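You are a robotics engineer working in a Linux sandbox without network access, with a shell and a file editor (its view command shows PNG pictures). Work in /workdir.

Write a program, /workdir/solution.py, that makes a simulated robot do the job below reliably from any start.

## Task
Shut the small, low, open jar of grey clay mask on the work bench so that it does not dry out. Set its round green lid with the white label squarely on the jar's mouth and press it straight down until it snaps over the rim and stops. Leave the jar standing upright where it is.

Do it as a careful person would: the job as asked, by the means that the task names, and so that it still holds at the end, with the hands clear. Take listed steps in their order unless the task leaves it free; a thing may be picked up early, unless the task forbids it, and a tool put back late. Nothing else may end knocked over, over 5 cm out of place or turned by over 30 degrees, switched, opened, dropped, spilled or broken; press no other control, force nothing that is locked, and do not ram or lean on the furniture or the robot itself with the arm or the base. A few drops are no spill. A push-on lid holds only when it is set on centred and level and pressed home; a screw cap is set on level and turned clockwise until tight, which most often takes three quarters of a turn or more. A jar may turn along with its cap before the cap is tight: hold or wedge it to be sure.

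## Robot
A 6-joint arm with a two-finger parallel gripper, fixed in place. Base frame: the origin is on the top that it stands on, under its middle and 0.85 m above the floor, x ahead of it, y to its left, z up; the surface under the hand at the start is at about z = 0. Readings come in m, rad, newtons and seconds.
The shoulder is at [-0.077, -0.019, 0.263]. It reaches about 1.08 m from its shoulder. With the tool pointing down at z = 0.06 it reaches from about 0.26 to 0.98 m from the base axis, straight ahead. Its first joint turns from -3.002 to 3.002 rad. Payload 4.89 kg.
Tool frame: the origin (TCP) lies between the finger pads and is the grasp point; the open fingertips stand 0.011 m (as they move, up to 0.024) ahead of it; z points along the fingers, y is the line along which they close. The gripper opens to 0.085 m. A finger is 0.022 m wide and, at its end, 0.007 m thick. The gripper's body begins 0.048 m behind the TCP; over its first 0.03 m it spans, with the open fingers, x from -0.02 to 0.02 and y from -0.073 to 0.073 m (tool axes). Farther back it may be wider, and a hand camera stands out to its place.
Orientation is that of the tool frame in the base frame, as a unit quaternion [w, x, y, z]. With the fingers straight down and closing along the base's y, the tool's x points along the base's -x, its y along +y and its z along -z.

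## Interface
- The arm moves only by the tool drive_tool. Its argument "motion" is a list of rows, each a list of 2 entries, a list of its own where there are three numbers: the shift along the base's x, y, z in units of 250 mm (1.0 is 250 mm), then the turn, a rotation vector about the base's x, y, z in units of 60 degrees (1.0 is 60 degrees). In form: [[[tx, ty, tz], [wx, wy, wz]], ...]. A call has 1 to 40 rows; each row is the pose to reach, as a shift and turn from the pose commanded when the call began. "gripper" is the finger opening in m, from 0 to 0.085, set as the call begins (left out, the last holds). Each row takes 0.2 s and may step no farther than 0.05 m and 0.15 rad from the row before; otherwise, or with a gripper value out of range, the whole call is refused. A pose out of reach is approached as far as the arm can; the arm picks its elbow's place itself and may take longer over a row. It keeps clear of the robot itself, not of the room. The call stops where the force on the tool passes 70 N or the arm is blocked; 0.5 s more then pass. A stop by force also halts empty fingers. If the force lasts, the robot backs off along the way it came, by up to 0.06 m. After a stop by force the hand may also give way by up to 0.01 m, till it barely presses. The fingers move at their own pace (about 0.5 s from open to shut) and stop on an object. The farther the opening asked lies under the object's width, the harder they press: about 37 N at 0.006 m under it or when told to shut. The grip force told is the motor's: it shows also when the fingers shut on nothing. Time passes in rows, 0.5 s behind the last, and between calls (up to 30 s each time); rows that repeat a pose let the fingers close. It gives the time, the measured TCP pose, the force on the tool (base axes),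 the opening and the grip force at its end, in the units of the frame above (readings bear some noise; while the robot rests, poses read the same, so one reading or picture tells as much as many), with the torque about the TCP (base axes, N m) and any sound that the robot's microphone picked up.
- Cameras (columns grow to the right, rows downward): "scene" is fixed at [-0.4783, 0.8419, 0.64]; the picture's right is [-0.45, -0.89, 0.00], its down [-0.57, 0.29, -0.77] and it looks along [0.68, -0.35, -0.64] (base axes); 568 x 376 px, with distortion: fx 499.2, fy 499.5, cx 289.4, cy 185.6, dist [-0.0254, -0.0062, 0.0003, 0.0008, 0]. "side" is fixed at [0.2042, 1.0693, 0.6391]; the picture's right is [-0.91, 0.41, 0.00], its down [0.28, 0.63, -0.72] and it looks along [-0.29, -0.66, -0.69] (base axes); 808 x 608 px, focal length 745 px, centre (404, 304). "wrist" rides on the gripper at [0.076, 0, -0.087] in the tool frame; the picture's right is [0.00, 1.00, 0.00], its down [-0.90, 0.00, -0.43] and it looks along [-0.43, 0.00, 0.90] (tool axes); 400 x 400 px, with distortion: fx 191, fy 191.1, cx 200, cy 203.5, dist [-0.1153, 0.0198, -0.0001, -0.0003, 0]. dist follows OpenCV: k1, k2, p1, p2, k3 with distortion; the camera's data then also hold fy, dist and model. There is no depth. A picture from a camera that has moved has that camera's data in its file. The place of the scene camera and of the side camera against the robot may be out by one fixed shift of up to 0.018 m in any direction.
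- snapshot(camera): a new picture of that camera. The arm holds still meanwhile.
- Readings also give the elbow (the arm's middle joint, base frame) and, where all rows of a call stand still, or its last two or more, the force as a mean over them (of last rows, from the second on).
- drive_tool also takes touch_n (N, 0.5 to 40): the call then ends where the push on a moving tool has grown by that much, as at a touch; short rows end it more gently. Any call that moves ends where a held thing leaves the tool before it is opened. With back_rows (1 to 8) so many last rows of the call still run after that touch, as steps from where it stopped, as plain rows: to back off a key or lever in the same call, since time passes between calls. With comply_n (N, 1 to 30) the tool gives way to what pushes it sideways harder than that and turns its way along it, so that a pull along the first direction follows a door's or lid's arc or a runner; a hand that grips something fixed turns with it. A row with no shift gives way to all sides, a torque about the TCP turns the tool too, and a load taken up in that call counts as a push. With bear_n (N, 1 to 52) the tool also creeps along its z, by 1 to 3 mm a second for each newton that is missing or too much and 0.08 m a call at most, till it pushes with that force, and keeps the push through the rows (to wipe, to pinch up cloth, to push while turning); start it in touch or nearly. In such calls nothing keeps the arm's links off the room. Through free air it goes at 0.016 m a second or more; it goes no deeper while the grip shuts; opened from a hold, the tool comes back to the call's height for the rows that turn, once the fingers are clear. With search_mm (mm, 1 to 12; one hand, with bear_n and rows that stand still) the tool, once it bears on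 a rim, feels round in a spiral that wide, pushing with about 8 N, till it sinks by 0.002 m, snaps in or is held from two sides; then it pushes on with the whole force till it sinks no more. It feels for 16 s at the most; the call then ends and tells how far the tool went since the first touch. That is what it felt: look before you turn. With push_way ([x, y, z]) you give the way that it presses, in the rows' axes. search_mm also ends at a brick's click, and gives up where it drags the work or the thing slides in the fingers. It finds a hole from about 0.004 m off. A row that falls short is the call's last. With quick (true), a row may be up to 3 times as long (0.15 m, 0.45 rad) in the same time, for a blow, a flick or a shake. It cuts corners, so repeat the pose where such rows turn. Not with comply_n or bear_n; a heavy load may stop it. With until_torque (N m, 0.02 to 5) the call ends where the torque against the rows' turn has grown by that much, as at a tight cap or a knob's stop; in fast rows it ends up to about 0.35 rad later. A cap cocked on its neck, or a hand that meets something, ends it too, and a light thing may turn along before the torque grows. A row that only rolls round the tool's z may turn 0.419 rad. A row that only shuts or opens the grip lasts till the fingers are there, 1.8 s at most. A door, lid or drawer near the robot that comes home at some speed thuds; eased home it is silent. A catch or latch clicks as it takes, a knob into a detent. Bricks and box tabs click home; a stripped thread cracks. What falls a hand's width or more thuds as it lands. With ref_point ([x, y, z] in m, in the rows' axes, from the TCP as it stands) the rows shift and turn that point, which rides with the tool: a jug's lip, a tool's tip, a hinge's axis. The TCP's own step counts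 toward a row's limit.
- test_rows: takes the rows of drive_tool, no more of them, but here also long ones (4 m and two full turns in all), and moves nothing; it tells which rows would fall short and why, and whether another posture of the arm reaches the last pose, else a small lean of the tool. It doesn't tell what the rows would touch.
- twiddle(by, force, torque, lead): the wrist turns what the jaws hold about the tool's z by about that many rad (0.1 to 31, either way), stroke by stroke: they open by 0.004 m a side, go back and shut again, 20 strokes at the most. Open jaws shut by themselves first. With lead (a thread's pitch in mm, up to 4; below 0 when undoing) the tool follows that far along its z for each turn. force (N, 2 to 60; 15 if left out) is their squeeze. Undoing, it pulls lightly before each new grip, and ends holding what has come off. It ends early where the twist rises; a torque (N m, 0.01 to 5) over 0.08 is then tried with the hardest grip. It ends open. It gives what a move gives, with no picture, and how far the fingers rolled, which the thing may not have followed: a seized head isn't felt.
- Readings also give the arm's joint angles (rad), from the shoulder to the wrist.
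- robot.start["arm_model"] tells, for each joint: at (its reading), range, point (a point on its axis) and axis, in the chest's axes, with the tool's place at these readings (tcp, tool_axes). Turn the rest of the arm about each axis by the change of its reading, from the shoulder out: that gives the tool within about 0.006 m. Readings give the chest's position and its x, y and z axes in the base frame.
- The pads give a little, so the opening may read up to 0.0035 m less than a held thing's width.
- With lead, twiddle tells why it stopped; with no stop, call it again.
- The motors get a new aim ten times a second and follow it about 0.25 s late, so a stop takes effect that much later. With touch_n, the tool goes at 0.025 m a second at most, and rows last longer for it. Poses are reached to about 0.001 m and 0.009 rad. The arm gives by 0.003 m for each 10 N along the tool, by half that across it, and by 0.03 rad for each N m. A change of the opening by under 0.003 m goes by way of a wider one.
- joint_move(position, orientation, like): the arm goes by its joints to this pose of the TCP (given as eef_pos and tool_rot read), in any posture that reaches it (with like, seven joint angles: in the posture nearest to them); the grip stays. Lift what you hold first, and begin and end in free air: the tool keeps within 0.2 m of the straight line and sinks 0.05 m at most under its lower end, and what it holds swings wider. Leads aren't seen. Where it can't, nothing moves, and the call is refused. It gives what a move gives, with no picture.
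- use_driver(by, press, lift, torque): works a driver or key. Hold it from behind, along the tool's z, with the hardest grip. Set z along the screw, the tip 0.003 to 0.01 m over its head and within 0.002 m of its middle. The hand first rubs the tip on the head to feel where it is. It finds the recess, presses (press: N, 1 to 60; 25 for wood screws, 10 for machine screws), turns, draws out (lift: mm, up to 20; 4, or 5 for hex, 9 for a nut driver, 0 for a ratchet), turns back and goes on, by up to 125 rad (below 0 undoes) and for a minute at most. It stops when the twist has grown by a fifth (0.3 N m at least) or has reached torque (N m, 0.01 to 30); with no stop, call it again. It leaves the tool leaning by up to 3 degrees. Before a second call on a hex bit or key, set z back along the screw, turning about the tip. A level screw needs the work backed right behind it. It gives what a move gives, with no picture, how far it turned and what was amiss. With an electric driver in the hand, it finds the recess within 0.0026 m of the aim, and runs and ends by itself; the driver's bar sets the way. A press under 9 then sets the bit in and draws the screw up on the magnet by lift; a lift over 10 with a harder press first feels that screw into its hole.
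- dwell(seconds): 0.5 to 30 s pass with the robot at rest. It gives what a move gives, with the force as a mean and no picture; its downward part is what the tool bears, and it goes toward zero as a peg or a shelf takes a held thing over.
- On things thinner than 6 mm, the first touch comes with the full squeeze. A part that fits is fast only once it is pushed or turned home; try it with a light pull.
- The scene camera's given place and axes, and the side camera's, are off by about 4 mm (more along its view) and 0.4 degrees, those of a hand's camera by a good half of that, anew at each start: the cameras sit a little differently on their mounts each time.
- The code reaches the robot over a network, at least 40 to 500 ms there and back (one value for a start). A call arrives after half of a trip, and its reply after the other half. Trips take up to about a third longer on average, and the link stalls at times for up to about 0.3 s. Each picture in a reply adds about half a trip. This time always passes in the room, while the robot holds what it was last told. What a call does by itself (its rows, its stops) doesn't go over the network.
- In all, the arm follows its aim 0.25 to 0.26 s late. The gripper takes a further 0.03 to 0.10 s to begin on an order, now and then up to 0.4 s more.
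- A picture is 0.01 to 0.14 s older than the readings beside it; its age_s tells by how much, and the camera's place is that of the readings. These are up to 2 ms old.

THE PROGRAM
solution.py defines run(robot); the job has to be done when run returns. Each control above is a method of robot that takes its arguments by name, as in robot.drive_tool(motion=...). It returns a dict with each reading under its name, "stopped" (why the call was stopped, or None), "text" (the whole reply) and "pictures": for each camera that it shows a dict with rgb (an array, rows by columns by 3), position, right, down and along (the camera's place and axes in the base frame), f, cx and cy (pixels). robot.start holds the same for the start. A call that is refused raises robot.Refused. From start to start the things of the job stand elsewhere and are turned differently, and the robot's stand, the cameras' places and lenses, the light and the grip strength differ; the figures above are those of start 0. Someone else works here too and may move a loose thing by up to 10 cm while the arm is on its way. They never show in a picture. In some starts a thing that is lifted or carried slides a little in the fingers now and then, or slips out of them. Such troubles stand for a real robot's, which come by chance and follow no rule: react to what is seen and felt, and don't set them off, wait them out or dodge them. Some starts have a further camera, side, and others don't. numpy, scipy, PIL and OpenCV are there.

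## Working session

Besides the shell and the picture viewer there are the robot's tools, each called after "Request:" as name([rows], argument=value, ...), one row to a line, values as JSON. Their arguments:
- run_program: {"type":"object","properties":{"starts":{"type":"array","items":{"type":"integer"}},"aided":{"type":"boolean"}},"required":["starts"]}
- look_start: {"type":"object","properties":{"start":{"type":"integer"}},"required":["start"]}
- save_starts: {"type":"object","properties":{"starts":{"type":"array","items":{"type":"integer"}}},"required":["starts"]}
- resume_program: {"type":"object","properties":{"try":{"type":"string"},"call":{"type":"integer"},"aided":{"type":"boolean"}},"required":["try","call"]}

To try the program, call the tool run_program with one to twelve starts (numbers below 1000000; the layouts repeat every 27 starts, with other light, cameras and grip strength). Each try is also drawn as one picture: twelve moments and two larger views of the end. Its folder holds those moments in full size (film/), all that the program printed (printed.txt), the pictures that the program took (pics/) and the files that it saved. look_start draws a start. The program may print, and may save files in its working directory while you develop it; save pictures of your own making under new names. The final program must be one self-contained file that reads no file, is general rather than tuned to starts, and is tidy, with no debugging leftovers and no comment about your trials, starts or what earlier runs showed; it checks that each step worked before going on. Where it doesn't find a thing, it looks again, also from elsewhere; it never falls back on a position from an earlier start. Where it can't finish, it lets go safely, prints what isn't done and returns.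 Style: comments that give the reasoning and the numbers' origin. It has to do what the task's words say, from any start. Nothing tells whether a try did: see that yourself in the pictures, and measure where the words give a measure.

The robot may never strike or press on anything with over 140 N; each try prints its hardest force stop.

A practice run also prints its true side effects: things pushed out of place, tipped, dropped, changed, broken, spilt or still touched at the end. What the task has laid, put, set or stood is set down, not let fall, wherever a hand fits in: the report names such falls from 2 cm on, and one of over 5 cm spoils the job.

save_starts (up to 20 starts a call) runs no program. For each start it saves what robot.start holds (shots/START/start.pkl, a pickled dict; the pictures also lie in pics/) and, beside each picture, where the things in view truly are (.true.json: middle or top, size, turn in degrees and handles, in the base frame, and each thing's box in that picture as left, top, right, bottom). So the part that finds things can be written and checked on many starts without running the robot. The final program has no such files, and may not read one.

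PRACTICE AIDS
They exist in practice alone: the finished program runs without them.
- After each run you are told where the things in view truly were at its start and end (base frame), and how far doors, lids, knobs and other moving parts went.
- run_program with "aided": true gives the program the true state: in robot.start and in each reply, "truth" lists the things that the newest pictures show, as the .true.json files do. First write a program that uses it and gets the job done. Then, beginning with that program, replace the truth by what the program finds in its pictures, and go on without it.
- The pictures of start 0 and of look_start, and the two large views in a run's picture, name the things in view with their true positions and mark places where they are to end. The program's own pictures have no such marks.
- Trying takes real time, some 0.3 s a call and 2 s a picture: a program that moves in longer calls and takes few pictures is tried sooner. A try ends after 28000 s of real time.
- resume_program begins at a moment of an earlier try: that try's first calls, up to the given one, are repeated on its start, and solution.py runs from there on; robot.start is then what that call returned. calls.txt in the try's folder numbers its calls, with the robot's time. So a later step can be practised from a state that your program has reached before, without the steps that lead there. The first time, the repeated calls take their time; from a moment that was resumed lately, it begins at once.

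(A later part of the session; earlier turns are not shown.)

```bash
cd /workdir && cat src/a_head.py src/e_job.py
```

```text
"""Shut the jar of clay mask with its green push-on lid.

1. Find the lid, and fly the hand camera over the bench. Stereo between those
   pictures gives a map of all that the arm must not touch.
2. Choose the hand's turn and lean so that hand and wrist are clear of that map
   both at the lid and at the jar, and plan the ways between.
3. Grip the lid by its edge. Measure the held lid and the jar's rim in one
   picture, so that the camera's mounting error drops out.
4. Lower the lid by touch, push it until it snaps, let go, press it home with
   the shut fingertips, check the result and draw back.

A step that has not worked raises Trouble. The lid is then laid down, looked for
afresh and, if it has fallen on its edge or its back, turned label up again.

Lengths are in m, angles in rad, forces in N. A pose is the vector
(x, y, z, lean about x, lean about y, yaw) of the TCP in the base frame.
"""
import contextlib
import copy

import cv2
import numpy as np
from scipy import ndimage
from scipy.optimize import least_squares
from scipy.sparse import coo_matrix
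from scipy.sparse.csgraph import dijkstra
from scipy.spatial import cKDTree
from scipy.spatial.transform import Rotation

UP = np.array([0.0, 0.0, 1.0])

# The two things, as measured. The bench top is z = 0.
LID_RADIUS = 0.036
LID_HEIGHT = 0.010
LABEL_RADIUS = 0.0225
LABEL_HEIGHT = 0.009        # over the lid's lower edge
JAR_RADIUS = 0.032
JAR_HEIGHT = 0.049
CLAY_HEIGHT = 0.042
CLAY_TINT = np.array([-0.038, -0.102])  # log(R/G), log(B/G), less the bench's
SHUT_HEIGHT = 0.0435        # the lid's lower edge when it is home; 0.0012 more while it is loose
LABEL_TOP = SHUT_HEIGHT + LABEL_HEIGHT


class Trouble(Exception):
    """A step has not worked; the text says what was seen or felt."""


class Unmapped(Trouble):
    """A trouble that calls for a new survey of the bench."""


# ---------------------------------------------------------------- the arm

OPEN = 0.085
TOUCH = 3       # N; the force reading's noise is about 1
STILL = [[0.0, 0.0, 0.0], [0.0, 0.0, 0.0]]


def row(shift, turn=np.zeros(3)):
    """A row of drive_tool, in its units."""
    return [(np.asarray(shift) / 0.25).tolist(), (turn / np.radians(60)).tolist()]


class Arm:
    """The robot's calls in terms of poses, with heights counted from the bench."""

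    def __init__(self, robot):
        self.robot = robot
        self.reading = robot.start
        self.bench = 0.0        # the bench's z in the base frame, as felt
        self.eye_error = np.zeros(3)    # of the hand camera's place, in its own axes
        self.holding = False
        self.snapped = False    # the microphone has heard the lid go over the rim

    @property
    def place(self):
        return np.array(self.reading["eef_pos"]) - self.bench * UP

    @property
    def axes(self):
        return Rotation.from_quat(np.roll(self.reading["tool_rot"], -1)).as_matrix()

    @property
    def pose(self):
        joints = self.reading["joint angles"]
        return pose_of(self.place, self.axes, joints[0] + np.pi - joints[-1])

    def view(self, camera="wrist"):
        view = View(self.robot.snapshot(camera=camera)["pictures"][camera], camera == "wrist")
        return view.moved(self.eye_error) if view.on_hand else view

    def views(self):
        return [self.view(camera) for camera in self.robot.start["pictures"]]

    def drive(self, rows, **options):
        """Run rows, listening for the snap and watching for the loss of the lid."""
        self.reading = self.robot.drive_tool(motion=rows, **options)
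        self.snapped |= "snap" in str(self.reading.get("heard"))
        # The pads give by up to 0.0035; twice that means that nothing is between them.
        if self.holding and self.reading["opening"] < 2 * LID_RADIUS - 0.008:
            self.holding = False
            raise Trouble("the lid has slipped out of the fingers")

    def reaches(self, place):
        """Whether the hand gets there as it is turned now."""
        return "would fall short" not in self.robot.test_rows(motion=[row(place - self.place)])

    def grip(self, opening):
        self.holding = False
        self.drive([STILL] * 4, gripper=opening)

    def follow(self, poses, **options):
        turns = Rotation.from_matrix(tool_axes(poses) @ self.axes.T).as_rotvec()
        rows = [row(pose[:3] - self.place, turn) for pose, turn in zip(poses, turns)]
        self.drive(rows, **options)
        if self.reading["stopped"]:
            raise Trouble(f"the arm was stopped: {self.reading['stopped']}")

    def move(self, goal, step=0.045, tries=2):
        """Go straight to a pose. Starting and stopping softly keeps the arm on the line."""
        start = self.pose
        turn = np.linalg.norm((goal - start)[3:])
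        # The longest row, in the middle, stays under the limits of 0.05 m and 0.15 rad.
        count = int(np.pi / 2 * max(np.linalg.norm((goal - start) * SWING) / step, turn / 0.11)) + 2
        if count > 40 or turn > 2.5:
            self.move((start + goal) / 2, step)
            self.move(goal, step)
            return
        shares = (1 - np.cos(np.linspace(0, np.pi, count + 1)[1:, None])) / 2
        self.follow(start + (goal - start) * shares)
        # Rows count from the commanded pose, which lies up to 0.013 too deep after a push.
        miss = np.linalg.norm((self.pose - goal) * SWING)
        if miss > 0.006 and tries > 1:
            self.move(goal, step, tries - 1)
        elif miss > 0.015:
            raise Trouble("the arm fell short of a pose")

    def nudge(self, shift, **options):
        """A slow shift. The hand's turn is left alone, since each change of it
        takes up the joints' play anew."""
        count = int(np.linalg.norm(shift) / 0.005) + 1
        self.drive([row(shift * (k + 1) / count) for k in range(count)], **options)

    def feel_down(self, depth):
        """Go down by depth at most; True if something was touched."""
        self.nudge(-depth * UP, touch_n=TOUCH)
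        return self.reading["stopped"] is not None

    def push_down(self, force):
        self.drive([STILL] * 10, bear_n=force, push_way=[0, 0, -1])

    def lever(self, point):
        """The level way from a point to where the upward force on the tool acts."""
        force = np.array(self.reading["contact_force"])
        torque = self.reading["wrist_torque"] - np.cross(point - self.place, force)
        return np.cross(UP, torque)[:2] / max(force[2], 1.0)


def pose_of(place, axes, yaw_near):
    """The pose with these tool axes, its yaw within half a turn of yaw_near."""
    lean = np.cross(-UP, axes[:, 2])
    lean /= np.sinc(np.arccos(np.clip(-axes[2, 2], -1, 1)) / np.pi)
    x, y, _ = Rotation.from_rotvec(-lean).apply(axes[:, 0])
    return np.r_[place, lean[:2], yaw_near + wrapped(np.arctan2(y, x) - yaw_near)]


# ---------------------------------------------------------------- the job

OVER_ALL = 0.35     # a TCP height that clears bottles and pouches, which are under 0.3
LIGHT_PUSH = 10     # N; about what a centred lid needs to snap
GRIP_PUSH = 18      # N; about what a weak grip bears before the lid slides in it
HOME_PUSHES = (28, 45)  # N, by the fingertips; the harder is a third of what is allowed


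def survey_pose(heading, out, left, height, tilt):
    """A pose by a line from the arm's axis, with the camera on the arm's left."""
    way = np.array([np.cos(heading), np.sin(heading)])
    place = BASE[:2] + out * way + left * np.array([-way[1], way[0]])
    return tilted([*place, height], heading + np.pi / 2, tilt)


def lying_lid(view):
    """The lid's lower middle and normal, where it lies label up and about level
    (within 18 degrees) on the bench or on the jar."""
    for height in (0.0, JAR_HEIGHT):
        place = find(lid_scores, height + LID_HEIGHT, [view], view.position[:2], 0.35)
        label = place is not None and fit_label(view, np.append(place, height + LABEL_HEIGHT))
        if label:
            middle, normal = label[0] - LABEL_HEIGHT * label[1], label[1]
            if normal[2] > 0.95 and (abs(middle[2]) < 0.005 or abs(middle[2] - JAR_HEIGHT) < 0.01):
                return middle, normal
    raise Trouble("the lid does not lie where it was last seen")


class Job:
    """What is known of the bench so far, and the steps of the work."""

    def __init__(self, robot):
        self.arm = Arm(robot)
        self.lids = []      # where the middle of the lid's lower edge was seen lying
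        self.jars = []      # where the jar's axis was seen
        self.jar_lost = True
        self.surveys = 0
        self.needs_survey = True
        self.points = self.eye = None   # what the last survey saw, and from where
        self.room = None
        self.tilt = 0.0     # of the hand when the lid in it is level
        self.spot = None    # where the lid was first taken from the bench
        self.held = None    # the lid's lower middle and its normal, in tool axes
        self.aim = np.zeros(2)  # from the jar's axis as seen to its axis as felt

    # -- finding things

    def sight(self, views):
        """Note where these views show the lid and the jar."""
        lid = find(lid_scores, LID_HEIGHT, views)
        jar = find(jar_scores, CLAY_HEIGHT, views)
        if lid is not None:
            self.lids.append(np.append(lid, 0.0))
        if jar is not None:
            self.jars.append(jar)
            self.jar_lost = False

    def first_look(self):
        """Find the lid, and leave the hand high over the things on the bench."""
        arm = self.arm
        self.sight([View(picture, camera == "wrist")
                    for camera, picture in arm.robot.start["pictures"].items()])
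        # What hangs over the bench is not known yet, so draw in a little while rising,
        # unless that leans the elbow back into the robot's body.
        heading, out = bearing(arm.place), np.linalg.norm((arm.place - BASE)[:2])
        for change in np.arange(-0.04 * (out > 0.38), 0.1, 0.02):
            high = survey_pose(heading, out + change, 0.0, OVER_ALL, 0.0)[:3]
            if arm.reaches(high):
                break
        arm.move(np.r_[high, arm.pose[3:]])
        for turn in (0.5, 1.0, 1.5, None):
            if not self.lids:
                self.sight(arm.views())
            if self.lids:
                return
            if turn:
                arm.move(survey_pose(heading + turn, 0.55, 0.0, OVER_ALL, 0.0))
        raise Trouble("the lid is nowhere to be seen")

    def survey(self):
        """Map the bench from two rows of pictures along the left edge of the work: one
        looking down, one looking right, where the arm's wrist hangs. The rows zigzag,
        since stereo is blind to edges that run along the camera's way."""
        arm = self.arm
        heading = max(bearing(place) for place in self.lids[:1] + self.jars[:1])
        heading += 0.1 * (self.surveys % 3)     # a repeat looks from elsewhere
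        self.surveys += 1
        outs = np.linspace(0.44, 0.75, 7)
        tracks = ([survey_pose(heading, out, 0.04 * (-1) ** (k // 2), 0.38 + 0.06 * (k % 2), -0.2)
                   for k, out in enumerate(outs[::-1])],
                  [survey_pose(heading, out, -0.08, 0.52 + 0.07 * (k % 2), -0.95)
                   for k, out in enumerate(outs)])
        if self.room is not None:
            self.fly(tracks[0][0])
        elif np.linalg.norm((arm.place - BASE)[:2]) < 0.42:
            # From so close in, a straight way would lean the elbow back into the body.
            arm.move(survey_pose((heading + bearing(arm.place)) / 2, 0.47, 0.0, OVER_ALL, 0.0))
        rows = [], []
        for track, views in zip(tracks, rows):
            for pose in track:
                arm.move(pose)
                views.append(arm.view())
        error = mount_error(rows[0] + rows[1], arm.place, arm.axes)
        arm.eye_error += error
        dbg("  mount", (error * 1000).round(1))
        rows = [[view.moved(error) for view in views] for views in rows]
        arm.move(survey_pose(heading, 0.65, 0.0, OVER_ALL, 0.0))
        self.points = np.concatenate([stereo(views) for views in rows])
        self.eye = np.mean([view.position for view in rows[1]], 0)
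        views = rows[0] + rows[1] + arm.views()
        self.sight(views)
        if self.jar_lost:
            raise Unmapped("the jar is nowhere to be seen")
        self.redraw_map()
        self.needs_survey = False
        return views

    def redraw_map(self):
        self.room = Room(self.points, self.eye, self.lids, self.jars)

    def fly(self, goal):
        """Go to a pose round all that the map shows; slowly where it is narrow."""
        for corner in plan_way(self.room, self.arm.pose, goal):
            gap = legs_cost(self.room, self.arm.pose[None], corner[None])[1][0]
            dbg("  leg", corner.round(2), gap.round(3))
            self.arm.move(corner, np.clip(gap, 0.015, 0.045))

    def see_lid(self):
        """Note where the hand camera shows the lid lying, and give its lower middle."""
        middle, _ = lying_lid(self.arm.view())
        on_jar = middle[2] > JAR_HEIGHT / 2
        self.lids.append(middle * [1, 1, on_jar])
        if on_jar and np.linalg.norm(middle[:2] - self.jars[-1]) > JAR_RADIUS:
            self.jars.append(middle[:2])
            self.redraw_map()
        return middle

    def spots_lid(self):
        """Whether the hand camera shows the lid lying ready; if so it is noted."""
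        with contextlib.suppress(Trouble):
            self.see_lid()
            return True
        return False

    def look_again(self):
        """After a mishap: find the lid afresh, if need be in a new survey."""
        around = self.arm.place[:2]
        self.redraw_map()
        if not (self.spots_lid() or self.search(self.arm.views(), around)
                or self.search(self.survey(), around)):
            raise Trouble("the lid is nowhere to be seen")

    def search(self, views, around):
        """Look closely at what is green in the views; True once the lid lies ready."""
        ruled_out = []
        # First a lid that lies label up anywhere, then up to three green patches near by.
        kinds = [(lid_scores, LID_HEIGHT, 1.0)] + [(green_scores, 0.02, 0.3)] * 3
        for scores_of, height, reach in kinds:
            guess = find(scores_of, height, views, around, reach, ruled_out)
            if guess is not None:
                if self.inspect(guess):
                    return True
                ruled_out.append(guess)
        return False

    def inspect(self, guess):
        """Look at a place from three sides; if the lid lies there, make it lie ready."""
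        arm, views = self.arm, []
        for tilt in np.radians([0, 30, -20]):
            # Aiming 0.035 up keeps the fingers over a lid that stands on its edge.
            look = lid_approach(self.room, np.append(guess, 0.035), tilt, arm.pose[5])[2]
            if look is not None:
                self.fly(look)
                if self.spots_lid():
                    return True
                views.append(arm.view())
        lid = fit_disc(views, np.append(guess, 0.025))
        if lid is None:
            return False
        self.turn_label_up(*lid)
        if not self.spots_lid():
            raise Trouble("the lid does not lie label up yet")
        return True

    def see_held_lid(self, view):
        """Measure anew how the lid sits in the fingers, as it may slide."""
        middle, normal = self.lid_in_hand, self.arm.axes @ self.held[1]
        label = fit_label(view, middle + LABEL_HEIGHT * normal, normal)
        if label is None:
            raise Trouble("the lid's label is not to be seen between the fingers")
        self.keep_hold(label[0] - LABEL_HEIGHT * label[1], label[1])
        # Between flat pads it can turn only about the line along which they close.
        tilt = np.arctan2(self.held[1][0], -self.held[1][2])
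        if abs(tilt - self.tilt) > np.radians(3):
            self.tilt = tilt

    def keep_hold(self, middle, normal):
        """Note how the lid sits in the fingers."""
        self.held = self.arm.axes.T @ (middle - self.arm.place), self.arm.axes.T @ normal
        dbg("  held", (self.held[0] * 1000).round(1), np.degrees(normal[:2]).round(1))

    @property
    def lid_in_hand(self):
        return self.arm.place + self.arm.axes @ self.held[0]

    # -- the steps

    def approach_jar(self):
        """The poses that seat the lid and that show the rim, for the present tilt."""
        _, low, look = jar_approach(self.room, self.jars[-1], self.tilt, self.arm.pose[5])
        if low is None:
            raise Unmapped("the map shows no room for this grip at the jar")
        return low, look

    def go_to_lid(self):
        """Bring the open hand just over the lid, following it if it is moved."""
        arm = self.arm
        for _ in range(5):
            lid = self.lids[-1]
            self.tilt = best_tilt(self.room, lid, self.jars[-1], arm.pose[5])
            _, low, look = lid_approach(self.room, lid, self.tilt, self.approach_jar()[0][5])
            dbg("  tilt", np.degrees(self.tilt).round(), low.round(3))
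            self.fly(look)
            for up in (LIFT, 0.02, None):
                self.see_lid()
                if np.linalg.norm(self.lids[-1] - lid) > 0.015:
                    break
                if up is None:
                    return
                arm.move(shifted(grip_pose(self.lids[-1], low[5], self.tilt), up), 0.03)
            print("The lid lies elsewhere than expected.")
            if up != LIFT:
                arm.move(shifted(arm.pose, LIFT - 0.02), 0.03)
        raise Trouble("the lid does not stay put")

    def close_on(self, point):
        """From just over it, grip the lid with the fingertips down at the point's height."""
        arm = self.arm
        grip = grip_pose(point, arm.pose[5], self.tilt)
        arm.nudge((grip[:3] - arm.place) * [1, 1, 0])
        if point[2] == 0:
            # Feel for the bench, then leave room for the tips' advance as they close.
            depth = tip_depth(TIPS_OPEN, self.tilt)
            touched = arm.feel_down(arm.place[2] - depth + 0.006)
            if not touched or abs(arm.place[2] - depth) > 0.005:
                raise Trouble("the fingertips did not meet the bench beside the lid")
            arm.bench += arm.place[2] - depth
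        arm.nudge((grip[2] - arm.place[2]) * UP)
        arm.grip(0.0)
        if not -0.005 < arm.reading["opening"] - 2 * LID_RADIUS < 0.002:
            raise Trouble("the fingers did not close on the lid's edge")

    def pick_up(self):
        """Grip the lid, measure how it sits in the fingers, and lift it."""
        arm = self.arm
        on_bench = self.lids[-1][2] == 0
        self.close_on(self.lids[-1])
        view = arm.view()
        middle, normal = lying_lid(view)
        dbg("  bench %.4f lid z %.4f" % (arm.bench, middle[2]), arm.reading["opening"])
        if on_bench:
            # Here the lid's height is known, which shows what is left of the camera's error.
            arm.eye_error -= view.axes @ UP * middle[2]
            middle[2] = 0
            if self.spot is None:
                self.spot = middle
        self.keep_hold(middle, normal)
        arm.holding = True
        arm.move(shifted(arm.pose, LIFT if on_bench else HOVER), 0.02)

    def turn_label_up(self, middle, normal):
        """Take up a lid that lies any way, and lay it flat where it lay at first."""
        arm = self.arm
        self.lids.append(middle * [1, 1, 0])
        self.redraw_map()
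        point, yaw, self.tilt, lean = odd_grip(self.room, middle, normal, arm.pose[5])
        dbg("  odd", point.round(3), round(yaw, 2), np.degrees([self.tilt, lean]).round())
        self.fly(shifted(grip_pose(point, yaw, self.tilt), ODD_LIFT))
        arm.move(shifted(grip_pose(point, yaw, self.tilt), 0.02), 0.02)
        self.close_on(point)
        self.keep_hold(np.append(middle[:2], max(middle[2], LID_HEIGHT / 2)), normal)
        arm.holding = True
        arm.move(shifted(arm.pose, ODD_LIFT), 0.02)

        self.room.lid_overhang = 0.02
        way = laying_way(self.room, self.lids[-1] if self.spot is None else self.spot,
                         self.held[0] * [1, 0, 1], lean, yaw)
        self.fly(shifted(way[0], LIFT))
        arm.move(shifted(way[0], 0.012), 0.02)
        if not arm.feel_down(0.025):
            raise Trouble("the lid's edge did not meet the bench")
        # At about half their grip the pads let the lid turn. A change of under 0.003
        # would go by way of a wider opening, and let it topple.
        arm.drive([STILL] * 3, gripper=arm.reading["opening"] - 0.0033)
        arm.follow(way - way[0] + arm.pose, bear_n=12, push_way=[0, 0, -1])
        arm.grip(OPEN)
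        arm.move(shifted(arm.pose, ODD_LIFT), 0.02)

    def go_to_jar(self):
        """Carry the lid to where the rim can be measured, following the jar if it is moved."""
        arm = self.arm
        for _ in range(5):
            self.fly(self.approach_jar()[1])
            view = arm.view()
            self.see_held_lid(view)
            rim = fit_rim(view, self.jars[-1], 0.015)
            if rim is not None:
                self.jars.append(rim)
                return
            # Seen by a fixed camera alone, the jar's place may be out by 0.03.
            jar = fit_rim(view, self.jars[-1], 0.04)
            if jar is None:
                jar = find(jar_scores, CLAY_HEIGHT, arm.views(), self.jars[-1], 0.2)
            if jar is None:
                break
            print("The jar stands elsewhere than expected.")
            self.jars.append(jar)
            self.redraw_map()
        self.jar_lost = True
        raise Unmapped("the jar is not where it was last seen")

    def centre_lid(self, height):
        """Bring the lid's lower middle on to the jar's axis, to within 0.0004."""
        for _ in range(4):
            shift = np.append(self.jars[-1] + self.aim, height) - self.lid_in_hand
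            if np.linalg.norm(shift * [1, 1, 0.3]) < 0.0004:
                break
            self.arm.nudge(shift)

    def level_over_jar(self, height):
        """Hold the lid level over the jar, with its lower edge at that height."""
        pose = tilted(np.zeros(3), self.arm.pose[5], self.tilt)
        pose[:3] = np.append(self.jars[-1], height) - tool_axes(pose) @ self.held[0]
        if self.room.clearance(pose, mind_jar=False)[0] < TIGHT / 2:
            raise Trouble("the lid has turned in the fingers and there is no room to level it")
        self.arm.move(pose, 0.02)

    def push_on(self):
        """Lower the lid by touch and push it; True if it has gone over the rim."""
        arm = self.arm
        over_rim = (SHUT_HEIGHT + JAR_HEIGHT) / 2
        touched = arm.feel_down(self.lid_in_hand[2] - SHUT_HEIGHT + 0.004)
        dbg("  touch", touched, ((self.lid_in_hand - [*self.jars[-1], 0]) * 1000).round(1))
        if not touched:
            return False
        if self.lid_in_hand[2] > over_rim:
            # Its edge stands on the rim, on the side to which it must go. A hard push
            # would cock it and drag the jar; a light one seats it or shows that side.
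            arm.push_down(LIGHT_PUSH)
            lever = arm.lever(self.lid_in_hand)
            dbg("  lever", (lever * 1000).round(1), ((self.lid_in_hand - [*self.jars[-1], 0]) * 1000).round(1), arm.reading["contact_force"])
            if self.lid_in_hand[2] > over_rim and np.linalg.norm(lever) > JAR_RADIUS / 3:
                # The lid finds its seat from about 0.001 off.
                self.aim += 0.0012 * lever / np.linalg.norm(lever)
                return arm.snapped
        arm.push_down(GRIP_PUSH)
        dbg("  push", ((self.lid_in_hand - [*self.jars[-1], 0]) * 1000).round(1), arm.snapped)
        if not arm.snapped:
            self.see_held_lid(arm.view())
        return arm.snapped or self.lid_in_hand[2] < over_rim

    def set_on(self):
        """Put the lid on the jar, let go and lift the hand off."""
        arm = self.arm
        for _ in range(6):
            self.go_to_jar()
            self.level_over_jar(SHUT_HEIGHT + HOVER)
            for _ in range(3):
                tilt = self.tilt
                self.level_over_jar(JAR_HEIGHT + 0.010)
                self.see_held_lid(arm.view())
                if self.tilt == tilt:
                    break
            self.centre_lid(JAR_HEIGHT + 0.003)
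            if self.push_on():
                arm.grip(OPEN)
            arm.move(shifted(arm.pose, HOVER), 0.02)
            if not arm.holding:
                return
        raise Trouble("the lid does not go over the rim")

    def press_home(self):
        """Press on the middle of a lid that lies in its seat; True if it is home then."""
        arm = self.arm
        middle = self.see_lid()
        # On the rim its lower edge would be at the jar's full height.
        if abs(middle[2] - SHUT_HEIGHT) > 0.004:
            return False
        arm.grip(0.0)
        depth = tip_depth(TIPS_SHUT, self.tilt)
        corner = arm.axes @ [-HALF_FINGER * np.sign(self.tilt), 0, TIPS_SHUT]
        arm.nudge((middle - arm.place - corner) * [1, 1, 0])
        # Stop just short of the label and push in one go, since a lid sinks deepest
        # when it snaps under a lasting load.
        arm.feel_down(arm.place[2] - depth - LABEL_TOP - 0.003)
        for force in HOME_PUSHES:
            arm.push_down(force)
            dbg("  top", (arm.place[2] - depth).round(4), arm.reading["contact_force"], arm.snapped)
            proud = arm.place[2] - depth - LABEL_TOP
            # A cocked lid stands 0.003 proud, and more force would only jam it.
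            seated = abs(proud) < 0.002
            deep = proud < 0.0003   # a quarter of the way that a loose lid can sink
            if not seated or deep and arm.snapped:
                break
        arm.move(shifted(arm.pose, 0.02), 0.02)
        arm.grip(OPEN)
        middle = self.see_lid()
        dbg("  lid", ((middle - [*self.jars[-1], 0]) * 1000).round(1))
        # A lid that has snapped and stops under the hardest push is as deep as it goes.
        return seated and (deep or arm.snapped) and abs(middle[2] - SHUT_HEIGHT) < 0.004

    def draw_back(self):
        """Take the hand up along its own axis, as far as there is room."""
        pose = self.arm.pose
        way = [shifted(pose, up, up * np.tan(self.tilt)) for up in np.arange(0.0, 0.15, 0.01)]
        gaps = self.room.clearance(way, mind_jar=False)
        self.arm.move(way[np.cumprod(gaps >= min(gaps[0], 0.025)).sum() - 1], 0.02)

    def let_go(self):
        """Lay a held lid down where it was taken, and lift the open hand off."""
        arm = self.arm
        if arm.holding and self.spot is not None and not arm.snapped:
            low = lid_approach(self.room, self.spot, self.tilt, arm.pose[5])[1]
            if low is not None:
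                with self.reporting():
                    self.fly(shifted(low, LIFT))
        with self.reporting():
            while arm.holding and self.lid_in_hand[2] > 0 and not arm.feel_down(0.1):
                pass
        with self.reporting():
            arm.grip(OPEN)
            arm.move(shifted(arm.pose, max(0.0, 0.095 - arm.place[2])), 0.02)

    def attempt(self):
        """Do the job from the state that things are in."""
        if self.room is None:
            self.first_look()
        if self.needs_survey:
            self.survey()
        else:
            self.look_again()
        self.go_to_lid()
        on_jar = self.lids[-1][2] > 0
        if not (on_jar and self.press_home()):
            if on_jar and self.arm.snapped:
                # A lid that has snapped would take the jar along if it were lifted.
                raise Trouble("the lid has snapped on, but it does not feel home")
            self.pick_up()
            self.set_on()
            if not self.press_home():
                raise Trouble("the lid is not home")

    @contextlib.contextmanager
    def reporting(self):
        """Print what goes wrong within, and carry on behind it. A ValueError is
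        how a fit to a useless picture fails."""
        try:
            yield
        except (Trouble, ValueError, self.arm.robot.Refused) as trouble:
            print(f"Trouble: {trouble}.")
            self.needs_survey |= isinstance(trouble, Unmapped)


def run(robot):
    """Shut the jar. After a mishap, let go safely and begin again from what is seen."""
    job = Job(robot)
    for _ in range(8):
        with job.reporting():
            job.attempt()
            break
        job.let_go()
    else:
        print("Not done: the lid is not pressed home on the jar.")
        return
    with job.reporting():
        job.draw_back()
    print("The jar is shut.")
```

```bash
cd /workdir && cat src/c_map.py src/d_grip.py
```

```text
# ---------------------------------------------------------------- the map

CLEAR_ROWS = 226    # of the hand camera's picture; the open fingers begin below
MARGIN = (30, 25)   # pixels by which that part grows when it is straightened
NEARNESS = np.linspace(1 / 1.1, 1 / 0.17, 110)  # 1/depth, in steps of about a pixel
MISMATCH = 0.12     # cap on the difference of log brightness, for hidden points


def straightened(view):
    """The picture's fine detail without distortion (NaN outside), and its matrix."""
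    matrix = view.matrix.copy()
    matrix[:2, 2] += MARGIN
    width = view.rgb.shape[1]
    x, y = cv2.initUndistortRectifyMap(view.matrix, view.dist, None, matrix,
                                       (width + 2 * MARGIN[0], CLEAR_ROWS + MARGIN[1]),
                                       cv2.CV_32FC1)
    log = np.log(np.maximum(cv2.remap(view.rgb, x, y, cv2.INTER_CUBIC), 0) + 20)
    # Shade and sheen move with the hand, so most of the broad tones are taken out.
    detail = cv2.GaussianBlur(log, (0, 0), 0.6) - 0.7 * cv2.GaussianBlur(log, (0, 0), 4)
    detail[(x < 2) | (x > width - 3) | (y < 4) | (y > CLEAR_ROWS)] = np.nan
    return detail, matrix


def sweep(view, detail, matrix, others):
    """1/depth of the pixels on edges that match the other pictures at one depth only."""
    costs = []
    for nearness in NEARNESS:
        total, count = 0.25 * MISMATCH, np.float32(0.5)
        for other, other_detail in others:
            shift = np.outer(other.axes @ (view.position - other.position), UP) * nearness
            warp = matrix @ (other.axes @ view.axes.T + shift) @ np.linalg.inv(matrix)
            seen = cv2.warpPerspective(other_detail, warp, detail.shape[1::-1],
                                       flags=cv2.INTER_LINEAR | cv2.WARP_INVERSE_MAP,
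                                       borderValue=(np.nan,) * 3)
            miss = cv2.transform(cv2.absdiff(seen, detail), np.full((1, 3), 1 / 3))
            miss = cv2.GaussianBlur(miss, (5, 5), 1.5)
            total = total + np.where(np.isfinite(miss), np.minimum(miss, MISMATCH), 0)
            count = count + np.isfinite(miss)
        costs.append(np.where(count > 2, total / count, MISMATCH))
    costs = np.array(costs)
    best = costs.argmin(0).clip(1, len(costs) - 2)
    before, least, after = (np.take_along_axis(costs, best[None] + k, 0)[0] for k in (-1, 0, 1))
    rival = np.where(abs(np.arange(len(costs))[:, None, None] - best) > 4, costs, MISMATCH).min(0)
    between = 0.5 * (before - after) / np.maximum(before + after - 2 * least, 1e-6)
    slope = np.hypot(*(cv2.Sobel(detail, cv2.CV_32F, *d) for d in ((1, 0), (0, 1)))).max(2) / 8
    sure = (least < 0.85 * rival) & (slope > 0.015) & (abs(between) <= 0.5)
    return np.where(sure, NEARNESS[best] + between * (NEARNESS[1] - NEARNESS[0]), np.nan)


def stereo(views):
    """Points on edges and print, each borne out by the depths of two more views."""
    details, matrices = zip(*map(straightened, views))
    matrix = matrices[0]
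    depths = []
    for view, detail in zip(views, details):
        order = np.argsort([np.linalg.norm(v.position - view.position) for v in views])
        depths.append(sweep(view, detail, matrix, [(views[k], details[k]) for k in order[1:5]]))
    cloud = []
    for view, nearness in zip(views, depths):
        y, x = np.nonzero(np.isfinite(nearness))
        local = np.c_[x, y, np.ones(len(x))] @ np.linalg.inv(matrix).T / nearness[y, x, None]
        points = view.position + local @ view.axes
        votes = 0
        for other, its_nearness in zip(views, depths):
            seen = (points - other.position) @ other.axes.T @ matrix.T
            there = ndimage.map_coordinates(its_nearness, (seen[:, 1::-1] / seen[:, 2:]).T,
                                            order=0, cval=np.nan)
            votes = votes + (abs(there - 1 / seen[:, 2]) < 0.06)
        cloud.append(points[votes >= 3])
    return np.concatenate(cloud)


# The arm, from robot.start["arm_model"].
BASE = np.array([0.06, 0.0, 0.263])     # on the first axis, at the shoulder's height
UPPER_ARM, FOREARM = 0.425, 0.392
FOREARM_SIDE, TOOL_SIDE = 0.007, 0.134  # to the left of the first axis
WRIST_LINK, TOOL_LINK = 0.100, 0.242
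LINK_RADIUS = 0.041

# Balls (x, y, z, radius in tool axes) that hold the lid and the open hand, sized from
# the robot's description and pictures: fingers, body, camera, and the box opposite it.
HELD_LID = [(x, y, 0.012, 0.015) for x in (-0.02, 0.02) for y in (-0.012, 0.012)]
GRIPPER = [(0, side * y, z, r) for side in (-1, 1) for y, z, r in (
    (0.047, 0.004, 0.012), (0.049, -0.016, 0.013), (0.055, -0.036, 0.018),
    (0.053, -0.062, 0.023), (0.055, -0.086, 0.018), (0.025, -0.07, 0.025))]
LOW_BALLS = len(HELD_LID + GRIPPER)
HAND = np.array(
    HELD_LID + GRIPPER
    + [(0, 0, -z, LINK_RADIUS) for z in np.linspace(0.10, 0.275, 8)]
    + [(0.078, 0, -0.10, 0.028), (0.05, 0, -0.12, 0.022)]
    + [(-0.04, 0, -0.11, 0.025), (-0.04, 0, -0.135, 0.025)])


def wrapped(angle):
    return (angle + np.pi) % (2 * np.pi) - np.pi


def tool_axes(poses):
    """Rotation matrices of poses: the tool points down, turned by yaw, then leant."""
    poses = np.asarray(poses)
    c, s, zero = np.cos(poses[..., 5]), np.sin(poses[..., 5]), np.zeros(poses.shape[:-1])
    down = np.stack([c, s, zero, s, -c, zero, zero, zero, zero - 1], -1)
    lean = Rotation.from_rotvec(np.stack([poses[..., 3], poses[..., 4], zero], -1))
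    return lean.as_matrix() @ down.reshape(*zero.shape, 3, 3)


def arm_balls(poses):
    """Middles and radii of balls round hand, wrist and forearm; and which poses
    the arm reaches in its starting posture."""
    axes = tool_axes(poses)
    hand = poses[:, None, :3] + HAND[:, :3] @ axes.transpose(0, 2, 1)
    third = poses[:, :3] - TOOL_LINK * axes[:, :, 2]    # the wrist's joints, from the tool back
    x, y, _ = (third - BASE).T
    span = np.maximum(np.hypot(x, y), 0.2)
    heading = np.arctan2(y, x) - np.arcsin(TOOL_SIDE / span)
    ahead = np.c_[np.cos(heading), np.sin(heading), 0 * heading]
    left = np.cross(UP, ahead)
    link = np.cross(axes[:, :, 2], left)
    link /= np.linalg.norm(link, axis=1, keepdims=True)
    second = third - WRIST_LINK * link
    first = second - (TOOL_SIDE - FOREARM_SIDE) * left
    out, high = ((first - BASE) * ahead).sum(1), first[:, 2] - BASE[2]
    far = np.hypot(out, high)
    rise = np.arctan2(high, out) + np.arccos(np.clip(
        (UPPER_ARM ** 2 + far ** 2 - FOREARM ** 2) / (2 * UPPER_ARM * far), -1, 1))
    elbow = BASE + FOREARM_SIDE * left + UPPER_ARM * (
        np.cos(rise)[:, None] * ahead + np.sin(rise)[:, None] * UP)
    # Each joint's housing juts out 0.03 beyond the next link.
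    links = [a[:, None] + (b - a)[:, None] * np.linspace(0, 1, n + 1)[1:, None] for a, b, n in (
        (third, second - 0.03 * link, 5), (second, first - 0.03 * left, 6), (first, elbow, 12))]
    balls = np.concatenate([hand, *links], 1)
    radii = np.r_[HAND[:, 3], np.full(balls.shape[1] - len(HAND), LINK_RADIUS)]
    # The last joint reads 0 where the link points away from the camera, and ends at 3.05.
    upright = heading + np.pi - poses[:, 5]
    last = np.pi - np.arctan2((link * axes[:, :, 1]).sum(1), (link * axes[:, :, 0]).sum(1))
    last = upright + wrapped(last - upright)
    # An upper arm that leans back by 0.28 meets the robot's body.
    reached = ((far < UPPER_ARM + FOREARM - 0.006) & (span > 0.28) & (rise < np.pi / 2 + 0.25)
               & (abs(last) < 2.9))
    return balls, radii, reached


def crowded(points, count, radius):
    """Those of the points that have so many within the radius."""
    return points[cKDTree(points).query(points, [count])[0][:, 0] <= radius]


class Room:
    """Distances to what stereo has seen."""

    VOXEL = 0.0075
    TALLEST = 0.36      # what is seen below this stands on the bench

    def __init__(self, points, eye, lids, jars):
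        """lids and jars list all places where these were seen, the present one last."""
        self.jar = jars[-1]
        self.lid_overhang = 0.0     # of a lid that is held askew, beyond its balls

        def beside(places, gap):
            return cKDTree(np.array(places)[:, :2]).query(points[:, :2])[0] > gap

        # Leave out the bench, the robot, the lid and the jar, with their depth noise.
        points = points[(points[:, 2] > 0.018) & beside([BASE], 0.25)
                        & (beside(lids, 0.055) | (points[:, 2] > 0.05))
                        & (beside(jars, 0.055) | (points[:, 2] > 0.11))]
        # A real edge gives dozens of points to the centimetre, a false match few.
        points = crowded(points, 15, 0.01)
        # What hangs higher, like a shelf, is large and shows only its front: fill in behind it.
        low = points[points[:, 2] <= self.TALLEST]
        high = crowded(points[points[:, 2] > self.TALLEST], 100, 0.08)
        behind = (high - eye) * [1, 1, 0]
        behind /= np.linalg.norm(behind, axis=1, keepdims=True)
        points = np.concatenate([low] + [high + behind * d for d in np.arange(0, 0.25, 0.01)])

        places = np.array([BASE[:2], lids[-1][:2], self.jar])
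        self.corner = np.append(places.min(0) - 0.4, 0.0)
        shape = ((np.append(places.max(0) + 0.4, 0.8) - self.corner) / self.VOXEL).astype(int)
        cells = np.round((points - self.corner) / self.VOXEL).astype(int)
        solid = np.zeros(shape, bool)
        solid[tuple(cells[((cells >= 0) & (cells < shape)).all(1)].T)] = True
        level = int(self.TALLEST / self.VOXEL)
        solid[..., level::-1] = np.logical_or.accumulate(solid[..., level::-1], axis=2)
        solid[..., level + 1:] = np.logical_or.accumulate(solid[..., level + 1:], axis=2)
        self.distances = ndimage.distance_transform_edt(~solid, self.VOXEL).astype(np.float32)

    def clearance(self, poses, mind_jar=True, laden=True):
        """The least gap between arm and room at each pose; -0.1 out of reach."""
        balls, radii, reached = arm_balls(np.atleast_2d(poses))
        radii[:len(HELD_LID)] += self.lid_overhang if laden else -np.inf
        cells = np.moveaxis((balls - self.corner) / self.VOXEL, -1, 0)
        gaps = ndimage.map_coordinates(self.distances, cells, order=1, mode="nearest")
        # The bench counts for all but the lid and the fingers with their body.
        gaps[:, LOW_BALLS:] = np.minimum(gaps, balls[..., 2])[:, LOW_BALLS:]
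        if mind_jar:
            beside = np.linalg.norm(balls[..., :2] - self.jar, axis=-1) - JAR_RADIUS
            gaps = np.minimum(gaps, np.hypot(np.maximum(beside, 0),
                                             np.maximum(balls[..., 2] - JAR_HEIGHT, 0)))
        return np.where(reached, (gaps - radii).min(1), -0.1)


# ---------------------------------------------------------------- ways

SWING = np.array([1, 1, 1, 0.25, 0.25, 0.09])   # how far wrist and camera go per unit of pose
ROOMY = 0.035       # a gap that needs no widening
TIGHT = 0.008       # the least gap: map and arm are each good to about 0.004
LOWEST = 0.08       # of the TCP on a way, so that the lid clears the jar wherever it is put
MOST_LEAN = 0.55


def legs_cost(room, starts, ends):
    """For straight legs: their cost and least gap. Short, low and roomy is cheap;
    low, because a lid that slips out should not fall far."""
    lengths = np.linalg.norm((ends - starts) * SWING, axis=1)
    counts = (lengths / 0.01).astype(int) + 1
    firsts = np.cumsum(counts) - counts
    leg = np.repeat(np.arange(len(counts)), counts)
    share = (np.arange(len(leg)) - firsts[leg] + 0.5) / counts[leg]
    poses = starts[leg] + (ends - starts)[leg] * share[:, None]
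    gaps = np.concatenate([room.clearance(part)
                           for part in np.array_split(poses, len(poses) // 20000 + 1)])
    rate = (1 + 4 * poses[:, 2] + 30 * np.maximum(1 - gaps / ROOMY, 0) ** 2
            + 1000 * (gaps < TIGHT))
    return np.add.reduceat(rate, firsts) * lengths / counts, np.minimum.reduceat(gaps, firsts)


def plan_way(room, start, goal):
    """Poses to pass from start to goal: straight if there is room, else the best
    way through a net of random poses, which is then pulled taut."""
    ends = np.array([start, goal])
    at_ends = room.clearance(ends).min()
    if legs_cost(room, ends[:1], ends[1:])[1][0] >= ROOMY:
        return [goal]
    low = np.r_[ends[:, :2].min(0) - 0.2, LOWEST, -MOST_LEAN, -MOST_LEAN, ends[:, 5].min() - 1.2]
    high = np.r_[ends[:, :2].max(0) + 0.2, 0.42, MOST_LEAN, MOST_LEAN, ends[:, 5].max() + 1.2]
    random = np.random.default_rng(0)
    for count in (2000, 6000):
        # Half lie anywhere, half round the two ends, where the room is narrowest.
        spread = random.normal(size=(count, 6)) * random.uniform(0.01, 0.07, (count, 1)) / SWING
        nodes = np.r_[random.uniform(low, high, (count, 6)),
                      np.clip(ends[random.integers(2, size=count)] + spread + [0, 0, 0.04, 0, 0, 0],
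                              low, high)]
        nodes = np.r_[ends, nodes[room.clearance(nodes) > TIGHT]]
        near = cKDTree(nodes * SWING).query(nodes * SWING, min(11, len(nodes)))[1]
        pairs = np.c_[np.repeat(near[:, 0], near.shape[1] - 1), near[:, 1:].ravel()]
        a, b = np.unique(np.sort(np.r_[pairs, [(0, 1)]]), axis=0).T
        net = coo_matrix((legs_cost(room, nodes[a], nodes[b])[0], (a, b)), (len(nodes),) * 2)
        towards = dijkstra(net, directed=False, indices=1, return_predecessors=True)[1]
        chain = [0]
        while chain[-1] != 1:
            chain.append(towards[chain[-1]])
        way = pull_taut(room, nodes[chain], low, high, random)
        if legs_cost(room, way[:-1], way[1:])[1].min() >= min(TIGHT, at_ends - 0.001):
            return list(way[1:])
    raise Unmapped("the map shows no clear way for the arm")


def pull_taut(room, way, low, high, random):
    """Drop or shift the way's corners one by one for as long as that pays."""
    way = list(way)
    for size in np.geomspace(0.04, 0.004, 12):
        for k in range(len(way) - 2, 0, -1):
            before, corner, after = way[k - 1:k + 2]
            pulls = random.uniform(0, 1, (60, 1)) ** 2 * ((before + after) / 2 - corner)
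            shifted = np.clip(corner + pulls + random.normal(size=(60, 6)) * size / SWING / 2,
                              low, high)
            tries = np.r_[[before, corner], shifted]
            costs = (legs_cost(room, np.tile(before, (len(tries), 1)), tries)[0]
                     + legs_cost(room, tries, np.tile(after, (len(tries), 1)))[0])
            if costs[0] < 1.01 * costs.min():
                del way[k]
            else:
                way[k] = tries[costs.argmin()]
    return np.array(way)


# ---------------------------------------------------------------- grips

TIPS_OPEN, TIPS_ON_LID, TIPS_SHUT = 0.0108, 0.0158, 0.0241  # the fingertips, ahead of the TCP
HALF_FINGER = 0.011
CAMERA = np.array([0.076, 0.0, -0.087])     # in tool axes
# The hand may tilt about the line along which it closes, and still grip a level
# lid. A tilt over 0 lifts the camera; under -20 degrees it would near the bench.
TILTS = np.radians([0, 10, -10, 20, -20, 30])
LIFT = 0.065    # takes the lid from the bench to over the jar's height
HOVER = 0.035   # over the seat; even the shut fingertips clear the seated lid there


def bearing(place):
    return np.arctan2(place[1] - BASE[1], place[0] - BASE[0])


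def tilted(place, yaw, tilt):
    """The pose with the hand tilted about the line along which it closes."""
    return np.r_[place, tilt * np.sin(yaw), -tilt * np.cos(yaw), yaw]


def shifted(pose, up, back=0.0):
    """The pose raised, and moved level away from the camera's side."""
    return pose + [-back * np.cos(pose[5]), -back * np.sin(pose[5]), up, 0, 0, 0]


def tip_depth(tips, tilt):
    """How far the fingertips' lowest corner lies under the TCP."""
    return tips * np.cos(tilt) + HALF_FINGER * abs(np.sin(tilt))


def grip_pose(point, yaw, tilt):
    """The pose that grips a level lid whose lower edge has its middle at point.

    The lid is thin, so the fingertips go down to that edge. Tilted pads meet it
    so near their lowest corner that they miss only 0.0015 of its height.
    """
    pose = tilted(point + (tip_depth(TIPS_ON_LID, tilt) + 0.0003) * UP, yaw, tilt)
    from_corner = 0.0015 / max(abs(np.sin(tilt)), 0.0015 / HALF_FINGER)
    off_middle = np.sign(tilt) * (HALF_FINGER - from_corner)
    return shifted(pose, 0.0, TIPS_ON_LID * np.sin(tilt) - off_middle * np.cos(tilt))


def yaws_at(place):
    """Yaws over the whole range of the last joint."""
    return bearing(place) + np.pi + np.arange(-3.0, 2.7, 0.15)


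def best_approach(room, point, tilt, yaw_now, rise, looks, **minding):
    """(merit, grip pose, look pose) for the yaw and look with most room.

    The hand goes from one of the looks, given as (up, back), to rise over the
    grip and then straight down. The merit is the least gap on that way, less a
    few mm for turning far or for a look later in the list.
    """
    choices = []
    for yaw in yaws_at(point):
        low = grip_pose(point, yaw, tilt)
        for rank, (up, back) in enumerate(looks):
            above, look = shifted(low, rise), shifted(low, up, back)
            way = np.r_[np.linspace(low, above, 5), np.linspace(above, look, 8)]
            gap = room.clearance(way, **minding).min()
            if gap > TIGHT:
                merit = min(gap, 0.025) + 0.1 * min(gap, 0.07)
                choices.append((merit - 0.002 * rank - 0.0015 * abs(yaw - yaw_now), low, look))
    return max(choices, key=lambda choice: choice[0], default=(-np.inf, None, None))


def lid_approach(room, lid, tilt, yaw_now):
    """The lid is looked at from along the tool's axis."""
    looks = [(up, up * np.tan(tilt)) for up in (0.10, 0.06)]
    return best_approach(room, lid, tilt, yaw_now, LIFT, looks, mind_jar=lid[2] == 0, laden=False)


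def jar_approach(room, jar, tilt, yaw_now):
    """The jar is looked at from where the whole rim shows past the held lid; the
    lower, the larger it shows."""
    beside, _, over = tool_axes(tilted(np.zeros(3), 0.0, tilt)) @ (CAMERA - TIPS_ON_LID * UP)
    slope = (beside - LID_RADIUS) / over    # of the sight line past the lid's edge
    looks = [(up, max(0.0, LID_RADIUS + JAR_RADIUS + 0.010 - slope * up))
             for up in (HOVER, 0.07, 0.11, 0.15)]
    return best_approach(room, np.append(jar, SHUT_HEIGHT), tilt, yaw_now, HOVER, looks,
                         mind_jar=False)


def best_tilt(room, lid, jar, yaw_now):
    """The tilt with most room at both places; 10 degrees must gain 0.004 of it."""
    merits = [min(lid_approach(room, lid, tilt, yaw_now)[0],
                  jar_approach(room, jar, tilt, yaw_now)[0]) - 0.023 * abs(tilt) for tilt in TILTS]
    if max(merits) == -np.inf:
        raise Unmapped("the map shows no room for the hand at the lid or at the jar")
    return TILTS[np.argmax(merits)]


# A lid that has fallen may lean on something or lie upside down. It is gripped across
# its level diameter and pressed on the bench with one edge, till it has turned flat
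# between the pads. Its lean is counted like the hand's tilt: pi is upside down.
STEEPEST = np.radians(75)       # a lid on its edge is in balance at about 80 degrees
TILT_RANGE = np.radians([-46, 60])  # camera and wrist clear the bench with the lid on edge
ODD_LIFT = 0.09     # LIFT, and the part of a lid on edge that hangs under the fingers


def touch_down_tilt(lean):
    """The hand's tilt that makes the lid tip label up, given the lid's lean in an
    upright hand; None if the hand cannot tilt so far."""
    tilt = np.clip(lean, -STEEPEST, STEEPEST) - lean
    return tilt if TILT_RANGE[0] <= tilt <= TILT_RANGE[1] else None


def odd_grip(room, middle, normal, yaw_now):
    """(point to grip, yaw, tilt, the lid's lean in an upright hand) with most room.
    A grip that can turn the lid label up goes before one that can only move it."""
    slope = np.hypot(*normal[:2])
    if middle[2] < LID_HEIGHT:
        point, normal = middle * [1, 1, 0], np.sign(normal[2]) * UP
    else:
        # Where the lid leans, the fingertips have room to reach past its middle.
        point = middle - min(LID_HEIGHT / 2 + LID_RADIUS * slope, 0.012) * UP
    choices = []
    for yaw in yaws_at(middle):
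        ahead, beside = normal[:2] @ [[np.cos(yaw), -np.sin(yaw)], [np.sin(yaw), np.cos(yaw)]]
        # Upside down counts as +pi, the side on which the hand can tilt farther.
        lean = wrapped(np.arctan2(-ahead, normal[2]) - 1) + 1
        for tilt in np.radians([-30, -15, 0, 15, 30, 45, 60]) if abs(beside) < 0.15 else ():
            low = grip_pose(point, yaw, tilt)
            way = np.linspace(low, shifted(low, ODD_LIFT), 8)
            gap = room.clearance(way, mind_jar=middle[2] < JAR_HEIGHT, laden=False).min()
            if gap > TIGHT:
                turns_up = touch_down_tilt(lean - tilt) is not None
                merit = (turns_up + min(gap, 0.025) - 0.03 * abs(beside)
                         - 0.002 * abs(lean - tilt) - 0.0015 * abs(yaw - yaw_now))
                choices.append((merit, point, yaw, tilt, lean - tilt))
    if not choices:
        raise Unmapped("the map shows no room for the hand where the lid has fallen")
    return max(choices, key=lambda choice: choice[0])[1:]


def laying_way(room, spot, held, lean, yaw_now):
    """Poses that lay the lid flat at the spot, as if its lower edge were a hinge, and
    bring the hand upright. held is the lid's middle in tool axes."""
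    if touch_down_tilt(lean) is None:
        lean = wrapped(lean - np.pi)    # it stays upside down, to be turned where there is room
    tilt = touch_down_tilt(lean)
    choices = []
    for yaw in yaws_at(spot):
        way = []
        for share in np.linspace(1, 0, 30):
            angle = abs(lean + tilt) * share
            pose = tilted(spot, yaw, tilt * share)
            pose[:3] -= tool_axes(pose) @ held
            back = LID_RADIUS * (1 - np.cos(angle)) + LID_HEIGHT / 2 * np.sin(angle)
            way.append(shifted(pose, LID_RADIUS * np.sin(angle) + LID_HEIGHT / 2 * np.cos(angle),
                               np.sign(lean) * back))
        gap = room.clearance(way + [shifted(way[k], LIFT) for k in (0, -1)]).min()
        if gap > TIGHT:
            choices.append((min(gap, 0.025) - 0.0015 * abs(yaw - yaw_now), np.array(way)))
    if not choices:
        raise Unmapped("the map shows no room to lay the lid down")
    return max(choices, key=lambda choice: choice[0])[1]
```

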